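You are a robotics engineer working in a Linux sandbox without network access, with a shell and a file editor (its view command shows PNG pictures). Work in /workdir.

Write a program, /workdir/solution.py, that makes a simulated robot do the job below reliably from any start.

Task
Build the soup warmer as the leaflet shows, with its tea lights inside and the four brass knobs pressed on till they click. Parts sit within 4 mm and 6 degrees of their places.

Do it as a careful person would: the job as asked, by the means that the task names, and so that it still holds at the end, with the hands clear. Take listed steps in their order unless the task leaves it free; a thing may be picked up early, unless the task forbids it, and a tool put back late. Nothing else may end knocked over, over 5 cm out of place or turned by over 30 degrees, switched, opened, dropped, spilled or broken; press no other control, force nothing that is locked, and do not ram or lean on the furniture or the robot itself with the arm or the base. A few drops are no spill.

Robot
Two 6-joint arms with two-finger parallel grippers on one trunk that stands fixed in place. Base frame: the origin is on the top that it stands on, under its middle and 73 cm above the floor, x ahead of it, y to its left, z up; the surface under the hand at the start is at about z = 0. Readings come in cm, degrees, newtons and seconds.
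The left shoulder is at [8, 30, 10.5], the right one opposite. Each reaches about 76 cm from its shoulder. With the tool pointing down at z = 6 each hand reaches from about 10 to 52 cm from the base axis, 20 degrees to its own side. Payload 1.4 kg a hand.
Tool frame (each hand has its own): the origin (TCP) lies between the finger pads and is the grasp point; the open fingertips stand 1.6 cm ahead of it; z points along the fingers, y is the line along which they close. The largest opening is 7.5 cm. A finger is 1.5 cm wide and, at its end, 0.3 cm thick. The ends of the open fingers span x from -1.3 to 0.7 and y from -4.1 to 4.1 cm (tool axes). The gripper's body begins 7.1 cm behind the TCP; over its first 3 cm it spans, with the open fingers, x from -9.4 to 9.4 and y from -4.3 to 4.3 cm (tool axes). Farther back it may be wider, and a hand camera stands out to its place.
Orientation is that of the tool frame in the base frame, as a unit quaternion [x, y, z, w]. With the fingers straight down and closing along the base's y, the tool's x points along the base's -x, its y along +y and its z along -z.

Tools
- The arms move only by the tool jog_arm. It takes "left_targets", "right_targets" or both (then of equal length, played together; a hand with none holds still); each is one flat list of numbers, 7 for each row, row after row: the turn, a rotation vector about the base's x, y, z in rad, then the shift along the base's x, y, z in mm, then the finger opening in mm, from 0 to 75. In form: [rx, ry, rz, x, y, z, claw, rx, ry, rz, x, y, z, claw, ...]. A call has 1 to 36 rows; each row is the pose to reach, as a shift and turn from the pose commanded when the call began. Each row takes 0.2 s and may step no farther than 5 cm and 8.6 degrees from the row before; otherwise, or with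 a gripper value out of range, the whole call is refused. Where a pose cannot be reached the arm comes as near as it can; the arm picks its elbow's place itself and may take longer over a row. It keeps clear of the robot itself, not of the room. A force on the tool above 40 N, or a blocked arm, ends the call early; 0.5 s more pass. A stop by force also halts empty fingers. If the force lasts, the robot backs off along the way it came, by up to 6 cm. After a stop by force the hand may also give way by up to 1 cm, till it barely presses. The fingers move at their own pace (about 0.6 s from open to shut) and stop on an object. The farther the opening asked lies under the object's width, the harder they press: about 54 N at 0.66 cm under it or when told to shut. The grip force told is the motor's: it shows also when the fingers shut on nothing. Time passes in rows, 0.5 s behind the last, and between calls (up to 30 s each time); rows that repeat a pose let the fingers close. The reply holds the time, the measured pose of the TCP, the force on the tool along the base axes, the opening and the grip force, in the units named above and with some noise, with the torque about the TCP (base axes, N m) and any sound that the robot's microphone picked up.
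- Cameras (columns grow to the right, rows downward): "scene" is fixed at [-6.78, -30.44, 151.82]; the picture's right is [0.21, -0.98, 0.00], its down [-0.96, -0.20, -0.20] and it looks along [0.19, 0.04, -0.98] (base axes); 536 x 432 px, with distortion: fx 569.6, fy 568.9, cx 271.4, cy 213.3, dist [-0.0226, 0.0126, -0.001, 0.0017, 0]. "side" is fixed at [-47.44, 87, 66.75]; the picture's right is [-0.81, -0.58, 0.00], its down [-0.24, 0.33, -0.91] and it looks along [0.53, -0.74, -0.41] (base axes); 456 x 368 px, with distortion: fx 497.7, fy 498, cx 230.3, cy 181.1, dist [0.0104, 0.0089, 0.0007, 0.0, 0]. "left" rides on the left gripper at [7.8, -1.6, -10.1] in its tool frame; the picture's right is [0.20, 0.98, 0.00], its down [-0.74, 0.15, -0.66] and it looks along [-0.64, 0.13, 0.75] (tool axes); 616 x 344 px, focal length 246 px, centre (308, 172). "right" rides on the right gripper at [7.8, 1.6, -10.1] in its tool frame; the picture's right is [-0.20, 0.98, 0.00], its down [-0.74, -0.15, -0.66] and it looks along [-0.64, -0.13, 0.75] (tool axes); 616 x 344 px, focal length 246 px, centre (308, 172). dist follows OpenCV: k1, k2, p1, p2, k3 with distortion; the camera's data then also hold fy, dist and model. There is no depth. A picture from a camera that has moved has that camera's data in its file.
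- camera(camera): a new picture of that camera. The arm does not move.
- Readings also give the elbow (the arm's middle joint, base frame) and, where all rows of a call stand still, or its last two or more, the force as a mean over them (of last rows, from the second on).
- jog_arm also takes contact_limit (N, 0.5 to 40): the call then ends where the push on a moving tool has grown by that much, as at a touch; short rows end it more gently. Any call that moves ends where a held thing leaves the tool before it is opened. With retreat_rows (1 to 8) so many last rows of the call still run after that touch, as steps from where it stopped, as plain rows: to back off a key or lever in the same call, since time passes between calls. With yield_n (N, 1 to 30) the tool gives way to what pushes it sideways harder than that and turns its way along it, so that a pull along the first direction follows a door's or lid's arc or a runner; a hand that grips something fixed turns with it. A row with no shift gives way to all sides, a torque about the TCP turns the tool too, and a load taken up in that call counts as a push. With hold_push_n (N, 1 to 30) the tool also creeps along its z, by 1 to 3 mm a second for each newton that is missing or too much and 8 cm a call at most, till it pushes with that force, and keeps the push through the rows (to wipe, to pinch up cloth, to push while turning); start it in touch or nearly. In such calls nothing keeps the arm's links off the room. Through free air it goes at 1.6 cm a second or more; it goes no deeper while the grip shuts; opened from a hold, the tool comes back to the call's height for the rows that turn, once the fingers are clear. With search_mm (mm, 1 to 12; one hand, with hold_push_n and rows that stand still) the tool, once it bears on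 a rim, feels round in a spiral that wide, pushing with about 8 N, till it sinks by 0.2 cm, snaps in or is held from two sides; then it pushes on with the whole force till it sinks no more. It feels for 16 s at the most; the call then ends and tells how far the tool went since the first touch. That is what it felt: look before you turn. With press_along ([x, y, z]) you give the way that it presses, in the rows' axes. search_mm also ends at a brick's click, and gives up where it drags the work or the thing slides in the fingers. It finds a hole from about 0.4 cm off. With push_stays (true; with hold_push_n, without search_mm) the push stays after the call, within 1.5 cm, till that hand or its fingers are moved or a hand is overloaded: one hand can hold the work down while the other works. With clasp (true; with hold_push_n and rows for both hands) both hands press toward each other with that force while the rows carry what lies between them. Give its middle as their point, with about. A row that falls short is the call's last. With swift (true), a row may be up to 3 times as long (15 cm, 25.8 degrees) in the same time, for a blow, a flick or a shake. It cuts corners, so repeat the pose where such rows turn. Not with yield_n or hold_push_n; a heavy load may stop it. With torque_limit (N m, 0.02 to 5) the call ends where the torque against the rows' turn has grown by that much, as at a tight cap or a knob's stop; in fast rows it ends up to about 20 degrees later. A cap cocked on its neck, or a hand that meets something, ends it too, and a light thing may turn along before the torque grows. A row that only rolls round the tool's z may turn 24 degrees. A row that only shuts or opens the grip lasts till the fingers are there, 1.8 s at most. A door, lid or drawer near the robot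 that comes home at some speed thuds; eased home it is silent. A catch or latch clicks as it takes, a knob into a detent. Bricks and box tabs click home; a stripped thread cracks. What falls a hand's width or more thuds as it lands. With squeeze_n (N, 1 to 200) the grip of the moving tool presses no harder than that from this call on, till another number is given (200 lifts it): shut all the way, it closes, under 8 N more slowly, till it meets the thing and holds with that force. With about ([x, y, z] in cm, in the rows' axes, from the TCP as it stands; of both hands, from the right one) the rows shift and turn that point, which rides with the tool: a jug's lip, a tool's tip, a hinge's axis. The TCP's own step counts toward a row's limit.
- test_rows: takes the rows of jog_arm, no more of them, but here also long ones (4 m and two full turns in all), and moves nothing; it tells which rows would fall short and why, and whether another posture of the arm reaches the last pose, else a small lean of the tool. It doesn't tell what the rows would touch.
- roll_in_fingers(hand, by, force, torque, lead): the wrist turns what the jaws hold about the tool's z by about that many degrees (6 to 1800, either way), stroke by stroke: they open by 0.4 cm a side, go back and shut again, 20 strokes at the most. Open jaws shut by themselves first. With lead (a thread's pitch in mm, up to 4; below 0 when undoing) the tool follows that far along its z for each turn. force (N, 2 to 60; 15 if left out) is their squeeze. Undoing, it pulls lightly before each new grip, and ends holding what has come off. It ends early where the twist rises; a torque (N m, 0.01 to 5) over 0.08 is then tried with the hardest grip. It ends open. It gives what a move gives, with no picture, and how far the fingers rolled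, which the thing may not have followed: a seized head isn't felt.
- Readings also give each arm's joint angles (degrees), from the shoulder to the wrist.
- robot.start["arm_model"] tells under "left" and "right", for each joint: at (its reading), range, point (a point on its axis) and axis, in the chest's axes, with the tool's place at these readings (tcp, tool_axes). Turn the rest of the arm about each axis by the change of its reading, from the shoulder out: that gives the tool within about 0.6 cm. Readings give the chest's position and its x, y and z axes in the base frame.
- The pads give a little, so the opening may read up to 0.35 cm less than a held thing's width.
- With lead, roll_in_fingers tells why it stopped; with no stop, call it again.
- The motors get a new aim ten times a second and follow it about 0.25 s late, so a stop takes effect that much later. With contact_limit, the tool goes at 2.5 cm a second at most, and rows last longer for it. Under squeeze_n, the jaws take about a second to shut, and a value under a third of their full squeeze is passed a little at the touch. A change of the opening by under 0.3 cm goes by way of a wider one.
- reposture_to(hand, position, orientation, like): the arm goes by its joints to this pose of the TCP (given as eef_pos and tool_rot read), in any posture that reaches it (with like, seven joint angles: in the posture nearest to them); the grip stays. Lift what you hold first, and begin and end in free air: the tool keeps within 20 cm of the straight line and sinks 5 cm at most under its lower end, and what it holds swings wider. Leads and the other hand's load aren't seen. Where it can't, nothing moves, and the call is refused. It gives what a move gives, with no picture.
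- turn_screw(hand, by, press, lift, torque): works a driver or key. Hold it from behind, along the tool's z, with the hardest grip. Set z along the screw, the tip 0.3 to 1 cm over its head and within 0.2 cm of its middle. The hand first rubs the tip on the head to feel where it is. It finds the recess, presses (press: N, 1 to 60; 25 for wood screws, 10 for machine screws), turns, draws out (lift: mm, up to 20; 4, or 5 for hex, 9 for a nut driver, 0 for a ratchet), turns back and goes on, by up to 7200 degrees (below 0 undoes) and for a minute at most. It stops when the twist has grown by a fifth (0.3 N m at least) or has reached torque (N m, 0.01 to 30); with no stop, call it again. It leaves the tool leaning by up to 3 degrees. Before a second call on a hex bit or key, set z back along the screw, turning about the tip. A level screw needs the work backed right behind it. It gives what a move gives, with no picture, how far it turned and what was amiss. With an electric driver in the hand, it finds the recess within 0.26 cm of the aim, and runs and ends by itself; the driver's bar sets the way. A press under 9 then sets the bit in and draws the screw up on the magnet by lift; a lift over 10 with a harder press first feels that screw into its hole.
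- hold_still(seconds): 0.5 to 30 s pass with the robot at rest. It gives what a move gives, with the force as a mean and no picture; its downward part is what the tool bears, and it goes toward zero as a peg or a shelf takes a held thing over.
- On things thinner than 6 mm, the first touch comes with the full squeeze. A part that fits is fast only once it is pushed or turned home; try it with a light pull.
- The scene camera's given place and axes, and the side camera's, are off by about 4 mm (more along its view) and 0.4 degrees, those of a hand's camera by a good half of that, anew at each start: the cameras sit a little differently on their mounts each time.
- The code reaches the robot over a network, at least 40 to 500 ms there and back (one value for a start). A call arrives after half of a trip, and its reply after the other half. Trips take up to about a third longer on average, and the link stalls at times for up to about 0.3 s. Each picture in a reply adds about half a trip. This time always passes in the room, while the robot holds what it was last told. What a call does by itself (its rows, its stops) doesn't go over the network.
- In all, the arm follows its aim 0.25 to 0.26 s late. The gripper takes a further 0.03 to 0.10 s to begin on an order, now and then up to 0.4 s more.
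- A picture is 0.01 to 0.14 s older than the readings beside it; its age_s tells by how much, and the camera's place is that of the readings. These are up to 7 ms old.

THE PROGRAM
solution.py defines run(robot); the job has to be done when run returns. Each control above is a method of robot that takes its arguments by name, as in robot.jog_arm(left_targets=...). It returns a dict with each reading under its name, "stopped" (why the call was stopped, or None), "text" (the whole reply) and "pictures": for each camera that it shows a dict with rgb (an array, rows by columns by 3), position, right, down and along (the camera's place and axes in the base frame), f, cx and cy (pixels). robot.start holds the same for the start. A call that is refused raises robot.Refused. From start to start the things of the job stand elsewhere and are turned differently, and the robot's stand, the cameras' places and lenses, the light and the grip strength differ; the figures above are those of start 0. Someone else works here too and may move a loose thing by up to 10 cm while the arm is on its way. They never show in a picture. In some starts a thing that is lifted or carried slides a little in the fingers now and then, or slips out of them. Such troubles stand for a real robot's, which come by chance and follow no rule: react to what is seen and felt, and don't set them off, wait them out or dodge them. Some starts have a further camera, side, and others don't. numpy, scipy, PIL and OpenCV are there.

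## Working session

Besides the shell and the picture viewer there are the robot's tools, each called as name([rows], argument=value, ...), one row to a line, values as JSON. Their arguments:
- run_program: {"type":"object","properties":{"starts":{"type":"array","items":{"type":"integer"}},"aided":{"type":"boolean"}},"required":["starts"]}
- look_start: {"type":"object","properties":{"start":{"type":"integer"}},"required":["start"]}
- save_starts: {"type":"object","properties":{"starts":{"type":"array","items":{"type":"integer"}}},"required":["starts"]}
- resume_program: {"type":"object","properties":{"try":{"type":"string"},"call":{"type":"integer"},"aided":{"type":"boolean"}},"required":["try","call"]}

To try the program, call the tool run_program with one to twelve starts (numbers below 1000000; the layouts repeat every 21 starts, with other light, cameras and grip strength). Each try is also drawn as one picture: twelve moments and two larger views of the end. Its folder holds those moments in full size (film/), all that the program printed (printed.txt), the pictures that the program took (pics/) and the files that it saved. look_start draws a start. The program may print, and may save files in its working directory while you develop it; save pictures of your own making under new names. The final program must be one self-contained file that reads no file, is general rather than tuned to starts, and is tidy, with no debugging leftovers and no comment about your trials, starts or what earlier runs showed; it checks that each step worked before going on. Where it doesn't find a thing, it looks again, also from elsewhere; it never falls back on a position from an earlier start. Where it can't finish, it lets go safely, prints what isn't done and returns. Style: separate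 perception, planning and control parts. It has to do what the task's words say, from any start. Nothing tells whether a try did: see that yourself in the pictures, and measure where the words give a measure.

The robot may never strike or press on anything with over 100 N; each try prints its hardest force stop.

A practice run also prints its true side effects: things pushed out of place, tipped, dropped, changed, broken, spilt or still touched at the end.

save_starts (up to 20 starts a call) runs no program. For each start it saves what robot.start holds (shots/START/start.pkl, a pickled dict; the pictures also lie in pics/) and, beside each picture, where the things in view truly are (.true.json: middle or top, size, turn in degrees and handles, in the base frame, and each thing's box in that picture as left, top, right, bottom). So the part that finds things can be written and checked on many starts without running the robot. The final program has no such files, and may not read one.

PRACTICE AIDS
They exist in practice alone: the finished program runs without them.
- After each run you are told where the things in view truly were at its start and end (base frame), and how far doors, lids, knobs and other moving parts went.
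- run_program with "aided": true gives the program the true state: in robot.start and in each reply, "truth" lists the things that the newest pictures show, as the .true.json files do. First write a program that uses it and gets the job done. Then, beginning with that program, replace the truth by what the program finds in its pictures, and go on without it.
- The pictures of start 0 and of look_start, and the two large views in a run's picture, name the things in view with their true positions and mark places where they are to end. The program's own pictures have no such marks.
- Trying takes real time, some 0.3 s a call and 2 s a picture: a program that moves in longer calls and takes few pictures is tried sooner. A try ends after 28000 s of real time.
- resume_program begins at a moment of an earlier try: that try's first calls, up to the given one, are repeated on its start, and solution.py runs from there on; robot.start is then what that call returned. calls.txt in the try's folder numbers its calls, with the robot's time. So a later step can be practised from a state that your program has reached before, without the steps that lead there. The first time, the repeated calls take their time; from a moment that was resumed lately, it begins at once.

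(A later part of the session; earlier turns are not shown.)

```bash
cd /workdir; cat src/80_job.py
```

```text
# =====================================================================================
# THE JOB: moving the arms in turn
# =====================================================================================

class Crew:
    """The two arms, of which one works while the other rests, and the views from their cameras."""

    def __init__(self, robot):
        chest = np.array(robot.start["chest position"])
        self.limbs = {hand: Limb(hand, Chain(robot.start["arm_model"][hand], chest)) for hand in HANDS}
        self.arms = {hand: Arm(robot, limb) for hand, limb in self.limbs.items()}
        self.world = World([limb.chain.foot for limb in self.limbs.values()])
        self.robot, self.planner, self.active = robot, Planner(self.limbs, self.world), None

    def hands_by_distance(self, place):
        return sorted(HANDS, key=lambda hand: norm(self.limbs[hand].chain.foot - place))

    def rest(self):
        if self.active:
            self.travel(self.active, self.planner.rests[self.active.hand], hand_balls(self.active.hand, self.active.opening))
        self.active = None

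    def take_up(self, hand):
        """Gives the hand's arm, with the other one put to rest."""
        if self.active is not self.arms[hand]:
            self.rest()
        self.active = self.arms[hand]
        return self.active

    def route(self, arm, goal, balls, onward):
        """A free way to a posture, from which the robot says that it can go on to the onward postures."""
        for _ in range(4 if np.isfinite([goal, *onward]).all() else 0):
            route = self.planner.path(arm.hand, arm.joints, goal, balls)
            refused = goal if route is None else arm.first_refused([*route, *onward])
            if refused is None:
                return route
            self.planner.barred[arm.hand].append(refused)
            if min(norm((refused - posture) * Planner.PACE) for posture in (goal, *onward)) < 5:
                break
        raise NoWay(f"the {arm.hand} arm cannot get to a place")

    def travel(self, arm, goal, balls, onward=()):
        for posture in self.route(arm, goal, balls, onward):
            arm.sweep(posture)
        if not norm(arm.tool[:3, 3] - arm.limb.tool(goal)[:3, 3]) < 2.5:
            self.planner.barred[arm.hand].append(goal)
            raise Trouble(f"the {arm.hand} arm did not get to a place")

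    def mask_arms(self, view, border, own_hand=None):
        for hand, arm in self.arms.items():
            balls = hand_balls(hand, arm.width)
            centres, radii = body_balls(arm.limb, arm.joints[None], balls)
            shown = slice(len(balls), len(balls) + 6) if hand == own_hand else slice(None)
            view.cover_balls(centres[0, shown], radii[shown] + border)
        return view

    def look(self, arm):
        picture = self.robot.camera(camera=arm.hand)["pictures"][arm.hand]
        view = hand_view(picture, arm.hand, arm.width)
        view.frame = arm.limb.tool(arm.limb.chain.solve(view.frame @ inverse(MOUNTS[arm.hand]))[0]) @ arm.limb.mount
        return self.mask_arms(view, 0.5, arm.hand)

    def overview(self):
        return self.mask_arms(View(self.robot.camera(camera="scene")["pictures"]["scene"]), 1.5)

    def tour(self, hand, target, ranges, marks, count, without=None):
        """Takes the hand's camera to that many different viewpoints in turn, and yields the views."""
        costs, postures, eyes = self.planner.viewpoints(hand, target, ranges, marks, without)
        costs += self.planner.random.uniform(0, 0.3, len(costs))
        for _ in range(count + 4 if len(costs) else 0):
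            arm = self.take_up(hand)
            arm.opening = 7.5
            best = np.argmin(costs + np.linalg.norm((postures - arm.joints) * Planner.PACE, axis=1) / 60)
            costs = costs + 4 * np.exp(-(np.linalg.norm(unit(eyes - target) - unit(eyes[best] - target), axis=1) / 0.5) ** 2)
            try:
                self.travel(arm, postures[best], hand_balls(hand, 7.5))
            except NoWay:
                continue
            yield self.look(arm)
            count -= 1
            if not count:
                return

    def close_views(self, hand, thing, count):
        """Yields views of a part from close by."""
        kind = thing.kind
        marks = carry(thing.frame, [kind.shape.high * (x, y, 1) * (0.7 if kind.round else 1) for x, y in CORNERS])
        return self.tour(hand, thing.frame[:3, 3], (6, 9, 13) if kind.round else (13, 17, 21), marks, count, thing)


# =====================================================================================
# THE JOB: finding out where things are
# =====================================================================================

class Scout:
    """Moves the cameras about to learn where things are."""

    def __init__(self, crew):
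        self.crew, self.world, self.chart = crew, crew.world, Chart(crew.world)
        self.lookouts, self.surveyed_base = None, None

    def survey(self):
        """Folds the arms away and maps the table from above."""
        crew, world, views = self.crew, self.world, [self.crew.overview()]
        for arm in crew.arms.values():
            arm.sweep(arm.joints - (0, 15 * DEG, 0, 0, 0, 0))
        for swivel in (0, 35, -35, -75, 60):
            for hand, arm in crew.arms.items():
                arm.sweep(crew.planner.swung(hand, FOLDED, swivel))
            views.append(crew.overview())
            world.base = self.surveyed_base = find_base(views)
            if world.base is not None and find_stock(views, world):
                break
        else:
            raise Trouble("the base, the grate or the tiles were not found")
        for hand, arm in crew.arms.items():
            crew.planner.rests[hand] = crew.planner.swung(hand, RESTING, -75)
            arm.sweep(crew.planner.rests[hand])
        for view in views + [crew.overview()]:
            self.chart.add(view, 0.5)

    def calibrate(self, hand):
        """Lets an arm learn its errors from sightings of the base."""
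        world, limb, limbs, views = self.world, self.crew.limbs[hand], list(self.crew.limbs.values()), []
        for view in self.crew.tour(hand, self.surveyed_base[:3, 3] + UP * 5, (14, 18, 23), np.zeros((0, 3)), 9):
            spread, reach = ((1, 1, 1, 2, 2, 2), 20) if len(views) > 1 else ((3, 3, 3, 10, 10, 10), 30)
            found = fit(BASE, world.base, [view], spread, reach, world.parts())
            if found.support > 0.6:
                views.append((view, limb.solve(view.frame @ inverse(limb.mount))[0]))
                limb.note_base(views[-1][1], view.frame, found)
                world.base = calibrate(limbs, self.surveyed_base)
            if len(views) == 6:
                break
        if len(views) < 3:
            raise Trouble(f"the {hand} camera did not find the base")
        fingers = fit_fingers([view for view, _ in views], hand, self.crew.arms[hand].width)
        if fingers.support > 0.6:
            limb.note_fingers(fingers)
            world.base = calibrate(limbs, self.surveyed_base)
        for view, joints in views[::2]:
            view.frame = limb.tool(joints) @ limb.mount
            self.chart.add(view, 0.4)
        self.chart.add(self.crew.overview(), 0.3)
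        limb.calibrated = True

    def examine(self, thing, hand):
        """Fits a part's pose in two views from close by, or finds that it is not there."""
        kind, world = thing.kind, self.world
        views = list(self.crew.close_views(hand, thing, 2)) or list(self.crew.close_views(other_hand(hand), thing, 2))
        if not views:
            return self.chart.reject(thing)
        world.boards = [refit_board(board, views, world) for board in world.boards]
        found = (fit_round if kind.round else fit_level)(thing, views, world)
        if found.support > 0.5 and found.count > 60:
            level = thing.frame[2, 3]
            if kind.round:
                leaning = 8 * DEG < tilt_of(found.frame) % (90 * DEG) < 82 * DEG
                level = (found.frame if leaning else resting(kind, found.frame[:3, 3], found.frame[:3, :3], world))[2, 3]
            thing.examined, thing.lift = hand, found.frame[2, 3] - level
            thing.frame = shifted(found.frame, -UP * thing.lift)
        else:
            if thing.examined or not self.lookouts:
                self.miss(thing.frame[:3, 3])
            self.chart.reject(thing)
        for view in views:
            self.chart.add(view, 0.6)

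    def confirm(self, kind, index, seat, hand):
        """Enters a part as seated if a view shows it so, or else as lying loose."""
        crew, thing = self.crew, Thing(kind, self.world.base @ seat, hand)
        for view in itertools.chain([crew.look(crew.take_up(hand))], crew.close_views(hand, thing, 3)):
            if shows_seated(view, self.world, kind, seat):
                self.world.seated[kind, index] = seat
                return self.chart.list_spots()
        self.enter(kind, thing.frame, hand)

    def enter(self, kind, frame, hand):
        """Enters a part where it should have come to rest, and looks whether it has."""
        self.world.loose.append(Thing(kind, frame, hand))
        self.examine(self.world.loose[-1], hand)

    def find_base_anew(self):
        self.crew.rest()
        found = find_base([self.crew.overview()])
        if found is not None:
            self.world.base = min(found @ GRATES.spins, key=lambda frame: norm(gap(self.world.base, frame)[3:]))

    def miss(self, place):
        self.chart.miss(place)
        self.lookouts = None

    def look_round(self):
        """Yields views of the table: from above, then from the hands where they are needed most."""
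        crew = self.crew
        crew.rest()
        yield crew.overview()
        target = np.zeros(3)
        for _ in range(20):
            target = self.chart.blind_spot(target)
            tours = (crew.tour(hand, target, (20, 14, 9), target + circle(6) * 4 + UP, 1) for hand in crew.hands_by_distance(target))
            yield from itertools.islice(itertools.chain.from_iterable(tours), 1)

    def search(self, kind):
        """Looks round until something of this kind shows up; with every view, fainter signs count."""
        self.lookouts = self.lookouts or self.look_round()
        for view in self.lookouts:
            self.chart.lenience = min(self.chart.lenience + 0.015, 0.35)
            self.chart.add(view, 0.85)
            grate = find_grate([view]) if kind is GRATES else None
            if grate is not None:
                self.world.loose.append(Thing(kind, grate))
            if any(not thing.examined for thing in self.world.of_kind(kind)):
                return
        self.lookouts = None
        self.chart.pardon(kind)
        raise Trouble(f"no {kind.name} was found")


# =====================================================================================
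# THE JOB: handling the parts
# =====================================================================================

@dataclass
class Load:
    """A part in a hand, its pose in the tool's frame, and the move that it is on."""

    arm: Arm
    kind: Kind
    held: np.ndarray
    move: Move
    place: np.ndarray         # where it is first looked for if it slips out
    seat: np.ndarray = None   # in the base's frame, once the part is over it

    @property
    def balls(self):
        return np.vstack([hand_balls(self.arm.hand, self.kind.width), held_balls(self.kind.shape, self.held)])

    @property
    def gripped(self):
        return abs(self.arm.width + 0.1 - self.kind.width) < min(0.4, self.kind.width / 2)

    def frame(self, view):
        return view.frame @ inverse(self.arm.limb.mount) @ self.held


class Builder:
    """Brings the parts to their seats one by one."""

    def __init__(self, robot):
        self.crew = Crew(robot)
        self.world, self.planner, self.scout = self.crew.world, self.crew.planner, Scout(self.crew)
        self.load, self.base_lost = None, False

    def pick(self, move):
        thing, kind, arm = move.thing, move.thing.kind, self.crew.take_up(move.hand)
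        arm.opening = kind.opening
        guess = shifted(move.pick, UP * thing.lift)
        hover = raised(guess @ move.grip, HOVER)
        self.crew.travel(arm, arm.limb.solve(hover)[0], hand_balls(arm.hand, kind.opening), arm.limb.solve(guess @ move.grip))
        arm.settle(hover, 0.3)
        found = fit(kind.shape, guess, [self.crew.look(arm)], (0.3, 0.3, 0.1, 0.5, 0.5, 0.01 if kind.round else 0.5), 12,
                    self.world.hiders(thing))
        if found.support < 0.35 and found.count > 12:
            return self.scout.examine(thing, arm.hand)
        grasp = found.frame @ move.grip
        arm.settle(raised(grasp, HOVER - 0.5), 0.15)
        arm.glide(raised(grasp, 0.2))
        arm.settle(grasp, 0.08, 3)
        if norm(arm.step_to(grasp)[:3]) > 0.55:
            self.planner.barred[arm.hand].append(arm.joints)
            arm.rise(HOVER)
            return self.scout.examine(thing, arm.hand)
        arm.fingers(0, squeeze_n=kind.squeeze)
        slip = (inverse(arm.tool) @ grasp)[:3, 3] * (1, 0, 1)
        load = Load(arm, kind, pose(slip) @ inverse(move.grip), move, move.pick)
        if not load.gripped:
            arm.fingers(kind.opening)
            arm.rise(HOVER)
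            return self.scout.examine(thing, arm.hand)
        self.load = load
        self.scout.chart.forget(thing)
        arm.rise(HOVER + 0.5)
        self.refit_load(self.crew.look(arm))

    def refit_load(self, view):
        load = self.load
        if not load.gripped:
            raise Trouble(f"a {load.kind.name} slipped out of the fingers")
        load.held = fit_held(load.kind.shape, load.held, view, view.frame @ inverse(load.arm.limb.mount), self.world)

    def sight_load(self):
        """Refits the load in the hand and the base under it; gives the base's pose and the load's on the base."""
        load, world = self.load, self.world
        view = self.crew.look(load.arm)
        self.refit_load(view)
        part, on_pin = load.frame(view), load.kind is KNOBS
        base = refit_base(view, world, [(KNOB, world.base @ load.seat)] * on_pin + [(load.kind.shape, part)])
        if base is None:
            self.base_lost = True
            raise Trouble("the base is not where it was")
        if on_pin:
            load.seat = seat_on_pin(view, base, load.seat, part)
        return base, inverse(base) @ part

    def over_seat(self, base, height, offset=(0, 0)):
        """The tool pose that holds the load at a height over its seat."""
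        load = self.load
        return poised(load.arm.limb, load.kind, base @ load.seat @ pose((*offset, 0)), inverse(load.held), height)[0]

    def line_up(self, base, height, offset):
        """Steers the load by sight to a height over its seat; gives the base's pose as last seen."""
        for _ in range(3):
            aim = self.over_seat(base, height + 0.1, offset)
            self.load.arm.settle(aim, 0.1)
            base, part = self.sight_load()
            note("over", gap(shifted(self.load.seat, UP * height), part))
            if norm(gap(aim, self.over_seat(base, height + 0.1, offset))[:3]) < 0.15:
                break
        self.load.arm.settle(self.over_seat(base, height, offset), 0.06, 8)
        return base

    def lower(self, base, offset):
        """Lowers the load past its gates and into its seat; gives the miss if it sticks, else None."""
        load = self.load
        arm, kind, last = load.arm, load.kind, load.kind.gates[-1]
        stages = [(gate, 0.7) for gate in kind.gates]
        stages += [(last, 2.2)] * (last.height > 2.2) + [(last, 9)] * (last.height - 0.55 > kind.drop)
        for gate, depth in stages:
            height, entering = max(gate.height - depth, kind.drop - 0.15), depth < 1
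            if entering:
                base = self.line_up(base, gate.height + (0.3 if gate is last else 0.6), offset)
            aim = self.over_seat(base, height, offset * entering)
            arm.glide(aim, 0.3 if entering else 0.7)
            shortfall = -arm.step_to(aim)[2]
            if entering and shortfall > 0.35:
                note("wriggle", round(shortfall, 2))
                arm.wriggle(aim)
            elif shortfall > 0.2:
                arm.glide(aim, 0.3)
            if arm.clicked and kind is KNOBS:
                break
            base, part = self.sight_load()
            part = inverse(load.seat) @ part
            note("in", gap(pose(), part), round(height, 2), round(foot_heights(kind, part).max(), 2), offset)
            highest = min(max(height, 0) + max(0.6, last.height / 4), gate.height - 0.2)
            if foot_heights(kind, part).max() > highest or norm(carry(part, UP * kind.shape.low[2])[:2] - offset / 2) > 0.55:
                eye = (part @ inverse(load.held) @ arm.limb.mount)[:3, 3]
                return Miss(part[:3, 3], unit(part[:3, 3] - eye), gate)
        return None

    def click_on(self):
        """Presses a knob down on its pin; tells whether it clicked."""
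        arm = self.load.arm
        for force in (20, 28):
            if not arm.clicked:
                arm.press(force)
                arm.press(2)
        return arm.clicked

    def seat_for_load(self, seats):
        """The one of these poses on the base that the load is best put in, as it is held now."""
        load, self.planner.daring = self.load, 0.5
        costs, places = self.planner.seatings(load.arm.hand, load.kind, seats, inverse(load.held)[None])
        if not np.isfinite(costs[0]):
            raise Trouble(f"a {load.kind.name} cannot be seated as it is held")
        return places[0]

    def insert(self):
        """Tries the load in its seat, learning from each miss; tells whether it went home."""
        load, misses, offset = self.load, [], np.zeros(2)
        arm, kind = load.arm, load.kind
        for _ in range(9):
            base = self.sight_load()[0]
            self.seat_for_load((self.world.base @ load.seat)[None])
            miss = self.lower(base, offset)
            if miss is None and (kind is not KNOBS or self.click_on()):
                return True
            arm.relax()
            arm.settle(self.over_seat(base, kind.hover, miss.place[:2] if miss else offset), 0.3)
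            if miss:
                misses.append(miss)
                offset = next_aim(misses) - np.clip(miss.place[:2] - offset, -0.2, 0.2) / 2
        return False

    def seat(self, index):
        load, world = self.load, self.world
        arm, kind = load.arm, load.kind
        place = self.seat_for_load(world.seat(kind, index) @ kind.spins)
        goal, hover = (poised(arm.limb, kind, place, inverse(load.held), height)[0] for height in (0, kind.hover))
        self.crew.travel(arm, arm.limb.solve(hover)[0], load.balls, arm.limb.solve(goal))
        load.seat, arm.clicked = inverse(world.base) @ place, False
        arm.settle(hover, 0.3)
        if not self.insert():
            self.planner.barred[arm.hand].append(arm.joints)
            raise Trouble(f"a {kind.name} does not go into its seat")
        self.let_go(kind.width + 0.8)
        self.scout.confirm(kind, index, load.seat, arm.hand)

    def let_go(self, opening):
        arm, self.load = self.load.arm, None
        arm.fingers(opening)
        arm.rise(HOVER + 0.5)

    def set_down(self, place):
        load = self.load
        arm, kind, goal = load.arm, load.kind, self.planner.landing(load.move, place, inverse(load.held))
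        load.place, load.seat = place, None
        self.crew.travel(arm, arm.limb.solve(raised(goal, HOVER))[0], load.balls)
        arm.settle(raised(goal, 1), 0.15)
        arm.settle(goal, 0.1, 2)
        self.let_go(kind.opening)
        self.scout.enter(kind, place, arm.hand)

    def advance(self, kind):
        """Does the next thing that brings a part of this kind nearer to one of its empty seats."""
        things, indices = self.world.of_kind(kind), self.world.empty_seats(kind)
        unknown = [thing for thing in things if not thing.examined]
        move = self.planner.next_move(things, indices) if things else None
        if move is None and unknown:
            self.scout.examine(unknown[0], self.crew.hands_by_distance(unknown[0].frame[:3, 3])[0])
        elif move is None and len(things) < len(indices):
            self.scout.search(kind)
        elif move is None:
            self.planner.barred = {hand: [] for hand in HANDS}
            for thing in things:
                self.scout.examine(thing, self.crew.hands_by_distance(thing.frame[:3, 3])[0])
            raise Trouble(f"a {kind.name} lies where it cannot be gripped")
        elif move.thing.examined != move.hand:
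            self.scout.examine(move.thing, move.hand)
        else:
            self.pick(move)
            if self.load and move.index is None:
                self.set_down(move.place)
            elif self.load:
                self.seat(move.index)

    def recover(self):
        """After a setback: backs off, and puts back what is held or looks what has become of it."""
        arm, load = self.crew.active, self.load
        if arm and "blocked" in str(arm.reading["stopped"]):
            self.planner.barred[arm.hand].append(arm.joints)
        if load and load.gripped:
            arm.rise(max(HOVER, load.kind.entry + 1))
            self.set_down(self.planner.refuge(load.move, inverse(load.held)))
        elif load:
            self.let_go(load.kind.width + 0.8)
            self.scout.miss(arm.tool[:3, 3])
            if load.seat is None:
                self.scout.enter(load.kind, load.place, arm.hand)
            elif load.kind is not KNOBS:
                self.scout.confirm(load.kind, load.move.index, load.seat, arm.hand)
        elif arm:
            arm.rise(HOVER)
        if self.base_lost:
            self.base_lost = False
            self.scout.find_base_anew()

    def next_step(self, kind):
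        for hand, limb in self.crew.limbs.items():
            if not limb.calibrated:
                return self.scout.calibrate(hand)
        self.advance(kind)

    def fill(self, kind):
        """Seats all parts of a kind, or gives up after too many setbacks."""
        setbacks, upset = 0, False
        self.scout.lookouts, self.scout.chart.lenience = None, 0
        for _ in range(45 * len(kind.seats)):
            if not self.world.empty_seats(kind):
                return
            try:
                if upset:
                    self.recover()
                else:
                    self.next_step(kind)
                upset = False
            except NoWay:
                upset = self.load is not None
            except Trouble:
                upset, setbacks = True, setbacks + 1
                if setbacks > 8:
                    raise
        raise Trouble(f"a {kind.name} took too many tries")

    def build(self):
        self.scout.survey()
        for kind in BUILD_ORDER:
            self.fill(kind)

    def leave_here(self):
        """Lowers the load straight down until it touches something, and lets go of it."""
        arm, kind = self.load.arm, self.load.kind
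        height = kind.shape.bottom(arm.tool @ self.load.held)
        arm.slide(np.r_[-UP * height, 0, 0, 0], may_stop=True, contact_limit=15)
        self.let_go(kind.opening)

    def stand_down(self):
        """Sets down what may still be held, and takes the hands away."""
        for way_out in (self.recover, self.recover, self.leave_here):
            if self.load:
                with contextlib.suppress(Trouble):
                    way_out()
        for _ in range(3):
            with contextlib.suppress(Trouble):
                return self.crew.rest()
        print("An arm could not be folded away.")


def run(robot):
    builder = Builder(robot)
    try:
        builder.build()
    except Trouble as trouble:
        missing = [f"{len(builder.world.empty_seats(kind))} x {kind.name}" for kind in BUILD_ORDER if builder.world.empty_seats(kind)]
        print(f"Not done, because {trouble}. Still to be fitted: {', '.join(missing)}.")
    builder.stand_down()
```

```bash
cd /workdir; cat src/30_views.py src/40_survey.py
```

```text
# =====================================================================================
# PERCEPTION: pictures, and shapes fitted to the edges in them
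# =====================================================================================

CUES = {
    "dark": lambda r, g, b: -np.log(np.maximum(np.maximum(r, g), b) + 15) / 2,
    "bright": lambda r, g, b: np.log(np.minimum(np.minimum(r, g), b) + 15),
    "grey": lambda r, g, b: 4 * (b - r) / (r + g + b + 30),
    "wood": lambda r, g, b: 2 * (r - b) / (r + g + b + 30),
    "brass": lambda r, g, b: 3 * (g - b) / (r + g + b + 30),
    "red": lambda r, g, b: 2 * (r - g) / (r + g + b + 30),
}
LOOKS = {"white": ("bright", "grey"), "iron": ("grey", "bright", "dark"), "any": ("dark", "bright"),
         "glaze": ("red", "dark", "bright"), "stripe": ("dark",)}

Fit = namedtuple("Fit", "frame support count doubt information")


def sample(image, pixels):
    pixels = pixels.astype(np.float32)
    return cv2.remap(image, pixels[..., 0], pixels[..., 1], cv2.INTER_CUBIC, borderMode=cv2.BORDER_REPLICATE)


def camera_pose(picture):
    axes = np.transpose([picture["right"], picture["down"], picture["along"]])
    return pose(picture["position"], Rotation.from_matrix(axes).as_matrix())


class View:
    """A picture, the pose it was taken from, and a mask of the pixels that the robot covers."""

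    def __init__(self, picture):
        self.colours = cv2.GaussianBlur(picture["rgb"].astype(np.float32), (0, 0), 0.6)
        self.frame = camera_pose(picture)
        self.focal = np.array([picture["f"], picture.get("fy", picture["f"])])
        self.centre = np.array([picture["cx"], picture["cy"]])
        self.distortion = picture.get("dist")
        self.covered = np.zeros(self.colours.shape[:2], np.uint8)
        self.cues = {}

    @property
    def eye(self):
        return self.frame[:3, 3]

    def cue(self, name):
        if name not in self.cues:
            self.cues[name] = CUES[name](*cv2.split(self.colours))
        return self.cues[name]

    def project(self, points):
        """Pixels of points; those behind the camera land far outside the picture."""
        local = (points - self.eye) @ self.frame[:3, :3]
        flat = np.where(local[..., 2:] > 1, local[..., :2] / np.maximum(local[..., 2:], 1), 9.0)
        if self.distortion is not None:
            k1, k2, p1, p2, k3 = self.distortion
            x, y = flat[..., 0], flat[..., 1]
            r = np.minimum(x * x + y * y, 1.0)
            flat = flat * (1 + r * (k1 + r * (k2 + r * k3)))[..., None] + np.stack(
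                [2 * p1 * x * y + p2 * (r + 2 * x * x), p1 * (r + 2 * y * y) + 2 * p2 * x * y], -1)
        return flat * self.focal + self.centre

    def cover(self, points, border):
        """Mask the convex hull of some points."""
        hull = cv2.convexHull(np.round(self.project(points)).astype(np.int32))
        cv2.fillConvexPoly(self.covered, hull, 1)
        cv2.polylines(self.covered, [hull], True, 1, 2 * border)

    def cover_balls(self, centres, radii):
        depths = (centres - self.eye) @ self.frame[:3, 2]
        for pixel, radius, depth in zip(np.round(self.project(centres)).astype(int).tolist(), radii, depths):
            if depth > 1.5 * radius:
                cv2.circle(self.covered, pixel, round(radius * self.focal[0] / depth), 1, -1)

    def sees(self, points, hiders=()):
        """Which points are in the picture, and behind neither the robot nor a hider (shape, frame)."""
        pixels = np.round(self.project(points)).astype(int)
        seen = ((pixels > 3) & (pixels < np.array(self.covered.shape[::-1]) - 4)).all(1)
        seen[seen] = self.covered[pixels[seen, 1], pixels[seen, 0]] == 0
        for shape, frame in hiders:
            rays, middle = unit(points - self.eye), frame[:3, 3] - self.eye
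            near = seen & (middle @ middle - (rays @ middle) ** 2 < shape.radius ** 2)
            if near.any():
                seen[near] = ~shape.hides(carry(inverse(frame), self.eye), carry(inverse(frame), points[near]))
        return seen

    def edges(self, shape, frame, reach, hiders):
        """Seeks the shape's edges within reach pixels of where the frame puts them.

        Gives for each edge point its pixels of travel per step of the frame, how far off
        the edge was found, and whether it was found at all.
        """
        points, tangents, outward, looks = shape.outline(carry(inverse(frame), self.eye), 1 / self.focal[0])
        points = carry(frame, points)
        keep = self.sees(points, hiders)
        if not keep.any():
            return np.zeros((0, 6)), np.zeros(0), np.zeros(0, bool)
        points, looks, pixels = points[keep], looks[keep], self.project(points[keep])
        travel = (self.project(points[:, None] + np.eye(3) * 1e-3) - pixels[:, None]) * 1e3
        along, out = (np.einsum("ni,nij->nj", way[keep] @ frame[:3, :3].T, travel) for way in (tangents, outward))
        normals = unit(along[:, ::-1] * (-1, 1))
        normals *= np.sign((normals * out).sum(1, keepdims=True))
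        steps = np.arange(-reach - 2, reach + 2.1, 0.5)
        lines = pixels[:, None] + steps[:, None] * normals[:, None]
        colours = sample(self.colours, lines)
        sharpness = np.linalg.norm(colours[:, 5:-3] - colours[:, 3:-5], axis=2)
        contrast = np.zeros_like(sharpness)
        for look in set(looks):
            chosen = looks == look
            values = [sample(self.cue(name), lines[chosen]) for name in LOOKS.get(look, [look])]
            contrast[chosen] = np.max([value[:, 1:-7] - value[:, 7:-1] for value in values], axis=0)
        before, here, after = sharpness[:, :-2], sharpness[:, 1:-1], sharpness[:, 2:]
        merit = np.clip(contrast[:, 1:-1] / 0.25, 0, 1) * np.sqrt(here) * (here >= before) * (here >= after)
        merit *= 1 - 0.4 * (steps[5:-5] / reach) ** 2
        best = np.arange(len(merit)), merit.argmax(1)
        bend = before[best] - 2 * here[best] + after[best] - 1e-6
        offsets = steps[5:-5][best[1]] + 0.5 * np.clip((before[best] - after[best]) / (2 * bend), -0.5, 0.5)
        pull = np.einsum("nij,nj->ni", travel, normals)
        found = (contrast[:, 1:-1][best] > 0.1) & (merit[best] > 1)
        return np.c_[pull, np.cross(points - frame[:3, 3], pull)], offsets, found


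def fit(shape, guess, views, spread, reach, hiders=(), axes=None):
    """The shape's pose that best suits the views, each of several views being allowed a small shift of its own.

    Spread says how far off the guess may be along and about the axes of its own or the given frame (cm and degrees).
    """
    axes = guess if axes is None else axes
    local = np.kron(np.eye(2), axes[:3, :3].T)
    local[:3, 3:] = local[:3, :3] @ np.cross(np.eye(3), guess[:3, 3] - axes[:3, 3])
    prior = block_diag(local / (np.array(spread) * (1, 1, 1, DEG, DEG, DEG))[:, None],
                       np.eye(3 * len(views)) / (0.12 if len(views) > 1 else 0.001))
    frame, shifts = guess, np.zeros((len(views), 3))
    for reach in [r for r in (30, 20, 12, 8, 5, 3, 2, 2) if r <= reach]:
        slopes, offsets, found = zip(*(view.edges(shape, shifted(frame, shift), reach, hiders) for view, shift in zip(views, shifts)))
        slopes = np.hstack([np.vstack(slopes), block_diag(*(part[:, :3] for part in slopes))])
        offsets, found = np.concatenate(offsets), np.concatenate(found)
        drift, step = prior @ np.r_[gap(guess, frame), shifts.ravel()], np.zeros(len(prior))
        for scale in np.geomspace(reach, max(0.4, reach / 5), 6):
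            weighted = slopes.T * found / (1 + ((offsets - slopes @ step) / scale) ** 2)
            information = weighted @ slopes
            step = np.linalg.solve(information + prior.T @ prior, weighted @ offsets - prior.T @ drift)
        frame, shifts = nudged(frame, step[:6]), shifts + step[6:].reshape(-1, 3)
    support = np.sum(found / (1 + ((offsets - slopes @ step) / 0.7) ** 4)) / max(len(found), 1)
    doubt = math.sqrt(np.trace(np.linalg.inv(information + prior.T @ prior)[:3, :3]))
    return Fit(frame, support, len(found), doubt, information[:6, :6])


# =====================================================================================
# PERCEPTION: finding things on a map of the table that is laid out from the pictures
# =====================================================================================

CELL = 0.3
MAP = np.stack(np.meshgrid(np.arange(-6, 66, CELL), np.arange(-80, 80, CELL), [0.0], indexing="ij"), -1)[:, :, 0]

# What marks a round kind out: the weights of log red, green and blue in its cue, five radii from its core
# outward, the cue's fall across its edge, the unevenness that it may have, and its excess over the table.
Sign = namedtuple("Sign", "weights radii fall unevenness excess least")
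SIGNS = {CUPS: Sign((1, -1, 0), (1.2, 1.6, 2.0, 2.6, 3.2), 0.25, 2, 0.3, 0.55),
         LIGHTS: Sign((-2.5, 0, 3.5), (0.7, 1.1, 1.5, 1.9, 2.3), 0.15, 0.3, 0, 0.7),
         KNOBS: Sign((0, 1, -1), (0, 0.3, 0.6, 1.3, 1.8), 0.25, 2, 0.3, 0.7)}


def map_distances(place):
    return np.hypot(MAP[..., 0] - place[0], MAP[..., 1] - place[1])


def lay_flat(view, image, heights, hiders=()):
    """A map of an image of the view as if all things lay at these heights, and where on it the view can tell."""
    points = MAP + UP * np.asarray(heights)[..., None]
    steep = np.linalg.norm((points - view.eye)[..., :2], axis=-1) < 1.5 * (view.eye[2] - points[..., 2])
    seen = np.zeros(MAP.shape[:2], bool)
    seen[steep] = view.sees(points[steep], hiders)
    return sample(image, view.project(points)), seen


def mean_under(values, seen, stencil, share):
    """The mean of the seen values under a stencil at each cell; not-a-number where too few are seen."""
    stencil = stencil.astype(np.float32) / stencil.sum()
    total, weight = (cv2.filter2D(layer, -1, stencil, borderType=cv2.BORDER_CONSTANT) for layer in (values * seen, seen))
    return total / np.where(weight > share, weight, np.nan)


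def peaks(scores, least, spacing):
    """The cells at which the scores peak, the highest first."""
    scores, found = np.nan_to_num(scores, nan=-9), []
    while len(found) < 10 and scores.max() > least:
        found.append(np.unravel_index(scores.argmax(), scores.shape))
        scores[map_distances(MAP[found[-1]]) < spacing] = -9
    return found


def seek(views, shape, height, cue, yaws, band, spacing=15):
    """Poses at which the shape's cross-section at a height stands out from a band round it, the best first."""
    layers = [lay_flat(view, view.cue(cue), height) for view in views]
    seen = sum(layer[1].astype(np.float32) for layer in layers)
    values, seen = sum(layer[0] * layer[1] for layer in layers) / np.maximum(seen, 1), np.minimum(seen, 1)
    reach = math.ceil((shape.radius + band[1]) / CELL)
    points = np.mgrid[-reach:reach + 1, -reach:reach + 1, 0:1][..., 0].transpose(1, 2, 0) * CELL
    level = np.clip(0, shape.low[2] + 0.1, shape.high[2] - 0.1)
    scores = []
    for yaw in yaws:
        distances = shape.distance(carry(pose(UP * level, yaw=-yaw), points.reshape(-1, 3))).reshape(points.shape[:2])
        inside, round_it = distances < CELL / 2, (distances > band[0]) & (distances < band[1])
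        scores.append(np.nan_to_num(mean_under(values, seen, inside, 0.6) - mean_under(values, seen, round_it, 0.5), nan=-9))
    best, turns = np.max(scores, 0), np.argmax(scores, 0)
    return [pose(MAP[cell] + UP * (height - level), yaw=yaws[turns[cell]]) for cell in peaks(best, 0.05, spacing)]


def find(views, shape, guesses, hiders=()):
    """The level pose near one of the first guesses at which the shape's edges show best, or None."""
    fits = [fit(shape, guess, views, (1, 1, 0.01, 0.01, 0.01, 3), 5, hiders) for guess in guesses[:3]]
    fits = [found for found in fits if found.support > 0.55 and found.count > 120]
    return max(fits, key=lambda found: found.support).frame if fits else None


def spot_scores(logs, bare, sign):
    """How much each cell of a map of log colours looks like the middle of a round part.

    Bare marks the cells of the table itself. The score is not-a-number where too little is seen.
    """
    values, rays = logs @ np.float32(sign.weights), []
    for way in circle(12):
        core, inner, edge, beyond, outer = (
            cv2.warpAffine(values, np.c_[np.eye(2), -way[1::-1] * radius / CELL], values.shape[::-1], borderValue=np.nan)
            for radius in sign.radii)
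        fall = np.fmax(edge - outer, (inner + edge - beyond - outer) / 2)
        rays.append(np.clip(fall / sign.fall, -0.5, 1) - np.minimum(abs(core - inner) / sign.unevenness, 1))
    count = np.isfinite(rays).sum(0)
    scores = np.nansum(rays, 0) / np.sqrt(12 * np.where(count < 7, np.nan, count))
    if bare.sum() > 300:
        cores = mean_under(np.nan_to_num(values), np.float32(np.isfinite(values)), np.ones((5, 5)), 0.01)
        scores -= np.clip((np.median(values[bare]) + sign.excess - cores) / 0.3, 0, 1)
    return scores


class Chart:
    """Keeps the world's list of round parts up to date with every picture of the table.

    For each kind it holds the blend of all views' scores and the best score of a close view. Its
    urge says how much each cell is in need of a close view.
    """

    def __init__(self, world):
        self.world, self.rejected, self.lenience = world, [], 0
        self.blends, self.bests = ({kind: np.full(MAP.shape[:2], np.nan) for kind in SIGNS} for _ in range(2))
        self.urge = np.ones(MAP.shape[:2])

    def add(self, view, trust):
        """Blends a view in; trust is its share against what was seen before."""
        world, ground = self.world, self.world.ground(MAP)
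        hiders = [solid for solid in world.hiders() if not isinstance(solid[0], Lathe)] + world.built()
        colours, seen = lay_flat(view, view.colours, ground + 1.5, hiders)
        seen &= world.on_table(MAP, 0.5)
        close = (map_distances(view.eye) < 1.2 * view.eye[2]) & (view.eye[2] < 45)
        self.urge *= np.where(cv2.blur(np.float32(seen), (13, 13)) < 0.6, 1, np.where(close, 0.1, 0.85))
        logs = np.where(seen[..., None], np.log(np.maximum(colours, 0) + 15), np.float32(np.nan))
        for kind, old in self.blends.items():
            if world.empty_seats(kind):
                new = np.where(world.on_table(MAP, 2), spot_scores(logs, seen & (ground == 0), SIGNS[kind]), np.nan)
                self.blends[kind] = np.where(np.isnan(old), new, np.where(np.isnan(new), old, old + trust * (new - old)))
                self.bests[kind] = np.fmax(self.bests[kind], np.where(close, new, np.nan))
        self.list_spots()

    def forget(self, thing):
        """Notes that a part is not at its place any more."""
        self.world.loose = [other for other in self.world.loose if other is not thing]
        if thing.kind.round:
            distances = map_distances(thing.frame[:3, 3])
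            self.blends[thing.kind][distances < 1.8] = self.bests[thing.kind][distances < 2.5] = 0
            self.list_spots()

    def reject(self, thing):
        """Notes that a spot turned out to hold no such part; the second time it is given up."""
        self.rejected.append(thing)
        self.forget(thing)

    def pardon(self, kind):
        """Gives the rejected spots another chance."""
        if not kind.round:
            self.world.loose += [Thing(kind, thing.frame) for thing in self.rejected if thing.kind is kind]
        self.rejected = []
        self.list_spots()

    def miss(self, place):
        """Notes that a part has gone from a place, so that the search for it begins there."""
        self.urge += 5 * np.exp(-(map_distances(place) / 13) ** 2)

    def blind_spot(self, near):
        """The place that is most in need of a close view, counting those near a point for more."""
        need = self.urge * self.world.on_table(MAP, 2) * np.exp(-map_distances(near) / 60)
        for shape, frame in self.world.hiders():
            under = map_distances(frame[:3, 3]) < shape.radius
            need[under] *= shape.distance(carry(inverse(frame), MAP[under] + UP * 1.5)) > 0.8
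        place = MAP.reshape(-1, 3)[cv2.GaussianBlur(need, (0, 0), 4 / CELL).argmax()]
        self.urge[map_distances(place) < 7] *= 0.3
        return place

    def list_spots(self):
        """Lists the likeliest spots of each kind, as many as there are parts still to be found."""
        world = self.world
        world.loose = [thing for thing in world.loose if thing.examined or not thing.kind.round]
        for kind, sign in SIGNS.items():
            for cell in peaks(np.fmax(self.blends[kind], 0.85 * self.bests[kind]), sign.least - self.lenience, 2.5):
                frame = resting(kind, MAP[cell], np.eye(3), world)
                room = min(shape.distance(carry(inverse(other), frame[None, :3, 3]))[0] for shape, other in world.hiders())
                misses = sum(thing.kind is kind and apart(frame, thing.frame) < 2.5 for thing in self.rejected)
                if room > 0.4 * kind.shape.high[0] and misses < 2 and len(world.of_kind(kind)) < len(world.empty_seats(kind)):
                    world.loose.append(Thing(kind, frame))


def resting(kind, place, attitude, world):
    """The pose of a round part that rests at a place on the table in some attitude."""
    height = world.ground(np.array([place]))[0] - kind.shape.bottom(pose(rotation=attitude))
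    return pose((place[0], place[1], height), attitude)


def fit_round(thing, views, world):
    """Fits a round part near where it was spotted, trying every way in which it can stand, lean or lie."""
    kind, hiders, place, fits = thing.kind, world.hiders(thing), thing.frame[:3, 3], []
    at_a_step = np.ptp(world.ground(place + circle(12) * (kind.shape.high[0] + 1))) > 0
    for lean, ways in [(0, 1), (22, 6)] + [(180, 1), (90, 8), (158, 4)] * (kind is KNOBS):
        slack, handicap = 0.01 if ways == 1 else 12, 0 if lean % 90 == 0 else 0.04 if at_a_step else 0.15
        for way in circle(ways):
            guess = resting(kind, place, turn(way * lean * DEG), world)
            found = fit(kind.shape, guess, views, (0.7, 0.7, 0.5, slack, slack, 0.01), 20, hiders)
            fits.append((found.support - handicap, found))
    return max(fits, key=lambda pair: pair[0])[1]


def fit_level(thing, views, world):
    """Fits a tile or the grate, which rests level near where it was seen."""
    shape, hiders = thing.kind.shape, world.hiders(thing)
    rough = fit(shape, thing.frame, views, (1.5, 1.5, 0.01, 0.01, 0.01, 3), 20, hiders)
    return fit(shape, rough.frame, views, (0.3, 0.3, 0.3, 0.3, 0.3, 1), 5, hiders)


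def levelled(frame, height):
    return pose((*frame[:2, 3], height), yaw=yaw_of(frame))


def find_base(views):
    """The base's pose as the views show it, or None."""
    guesses = seek(views, BASE_HULL, 1.3, "dark", np.arange(0, 180, 6) * DEG, (0.6, 2))
    return find(views, BASE, [levelled(guess, 0) for guess in guesses])


def find_grate(views):
    return find(views, GRATE, seek(views, GRATE, 2.4, "grey", np.arange(0, 180, 3) * DEG, (0.5, 1.4)))


def find_stock(views, world):
    """Enters the grate, the rack of tiles, the boards under them and the leaflet; tells whether all were found."""
    grate = find_grate(views)
    rack = find(views, RACK, seek(views, RACK, 3.7, "grey", np.arange(-120, -59, 3) * DEG, (1.7, 2.5)))
    if grate is None or rack is None:
        for frame, side in ((grate, -1), (rack, 1)):
            world.middle = world.middle if frame is None else np.array([frame[0, 3] - 6, frame[1, 3] + side * 30.5, 0])
        return False
    world.loose.append(Thing(GRATES, grate))
    world.loose += [Thing(LONG_TILES if half > 7 else SHORT_TILES, rack @ pose((x, y, 0))) for x, y, half in RACK_PLACES]
    world.boards = [fit(BOARD, pose((frame[0, 3] - 6, frame[1, 3], 0)), views, (0.5, 0.5, 0.01, 0.01, 0.01, 1), 3).frame
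                    for frame in (grate, rack)]
    world.middle = (world.boards[0][:3, 3] + world.boards[1][:3, 3]) / 2
    world.fixtures = [(CLIPS, rack), (LEAFLET, pose(world.middle + (15.5, 0, 0), LEAFLET_LEAN))]
    return True


def refit_board(board, views, world):
    found = fit(BOARD, board, views, (0.3, 0.3, 0.05, 0.01, 0.01, 0.3), 12, world.hiders())
    return levelled(found.frame, 0) if found.support > 0.5 and found.count > 25 else board


def refit_base(view, world, hiders):
    """The base's pose as one close view shows it past some more hiders, or None if the view belies it."""
    (assembly, others), fits = world.assembly(), []
    for spread, reach in ((0.3, 3), (0.3, 8), (1, 20)):
        fits.append(fit(assembly, world.base, [view], spread * np.array([1, 1, 0.7, 1, 1, 2]), reach, others + hiders))
        found = max(fits, key=lambda each: each.support)
        if found.support > (0.85 if reach == 3 else 0.6) or found.count <= 20:
            break
    if found.support < 0.4 and found.count > 20:
        return None
    if found.doubt < 0.12 and found.support > 0.55:
        world.base = levelled(found.frame, 0)
    return found.frame


def seat_on_pin(view, base, seat, knob):
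    """A knob's seat in the base's frame, drawn halfway to where the view shows the pin's top, if it does."""
    drawn = pose(np.copysign(KNOBS.seats[0][:3, 3], seat[:3, 3]), seat[:3, :3])
    found = fit(PIN, base @ drawn @ PIN_UNDER_KNOB, [view], (0.2, 0.2, 0.02, 0.01, 0.01, 0.01), 5,
                [(GRATE, base @ GRATES.seats[0]), (KNOB, knob)])
    if found.support < 0.6 or found.count < 25:
        return seat
    return shifted(drawn, gap(drawn, inverse(base) @ found.frame)[:3] * (0.5, 0.5, 0))


def fit_held(shape, held, view, tool, world):
    """A held part's pose in the tool's frame, allowing that it may have slid or swung between the pads."""
    hiders, pinch = [(BASE, world.base)], tool @ pose((0, 0, 0.4))

    def slipped(sag, swing):
        guess = shifted(pinch, -rise(tool) * sag) @ pose(rotation=turn([0, swing * DEG, 0])) @ inverse(pinch) @ tool @ held
        return fit(shape, guess, [view], (0.4, 0.05, 0.5, 0.6, 5, 0.6), 12, hiders, pinch)

    def best():
        return max(fits, key=lambda pair: pair[1].count * (pair[1].support - 0.15) - pair[0])[1]

    # Each fit is paired with the number of edge points that it must gain to be believed.
    fits = [(0, fit(shape, tool @ held, [view], (0.12, 0.05, 0.12, 0.6, 1.5, 0.6), 5, hiders, pinch)), (5, slipped(0, 0))]
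    if not isinstance(shape, Lathe):
        fits += [(12, slipped(0, swing)) for swing in (-8, 8)]
        if best().support < 0.5:
            fits += [(20, slipped(*slip)) for slip in itertools.product((-0.7, 0.7, 1.4, 2.1), range(-18, 19, 9))]
    return inverse(tool) @ best().frame


def shows_seated(view, world, kind, seat):
    """Whether a view shows a part of this kind at a seat, which is given in the base's frame."""
    base = refit_base(view, world, [(kind.shape, world.base @ seat)])
    if base is None:
        return False
    found = fit(kind.shape, base @ seat, [view], (0.2, 0.2, 0.2, 3, 3, 0.01 if kind.round else 1), 8,
                [(BASE, base)] + [solid for solid in world.built() if not isinstance(solid[0], Lathe)])
    error = gap(base @ seat, found.frame)
    return found.support > 0.5 and found.count > (40 if kind.round else 120) and (
        norm(error[:3]) < 0.3 + kind.play and norm(error[3:]) < 4.5 * DEG)


def foot_heights(kind, frame):
    """How high the corners of a part are over its seat, given its pose in the seat's frame."""
    return carry(frame, [kind.shape.high * (x, y, 0) * (not kind.round) for x, y in CORNERS])[:, 2]
```

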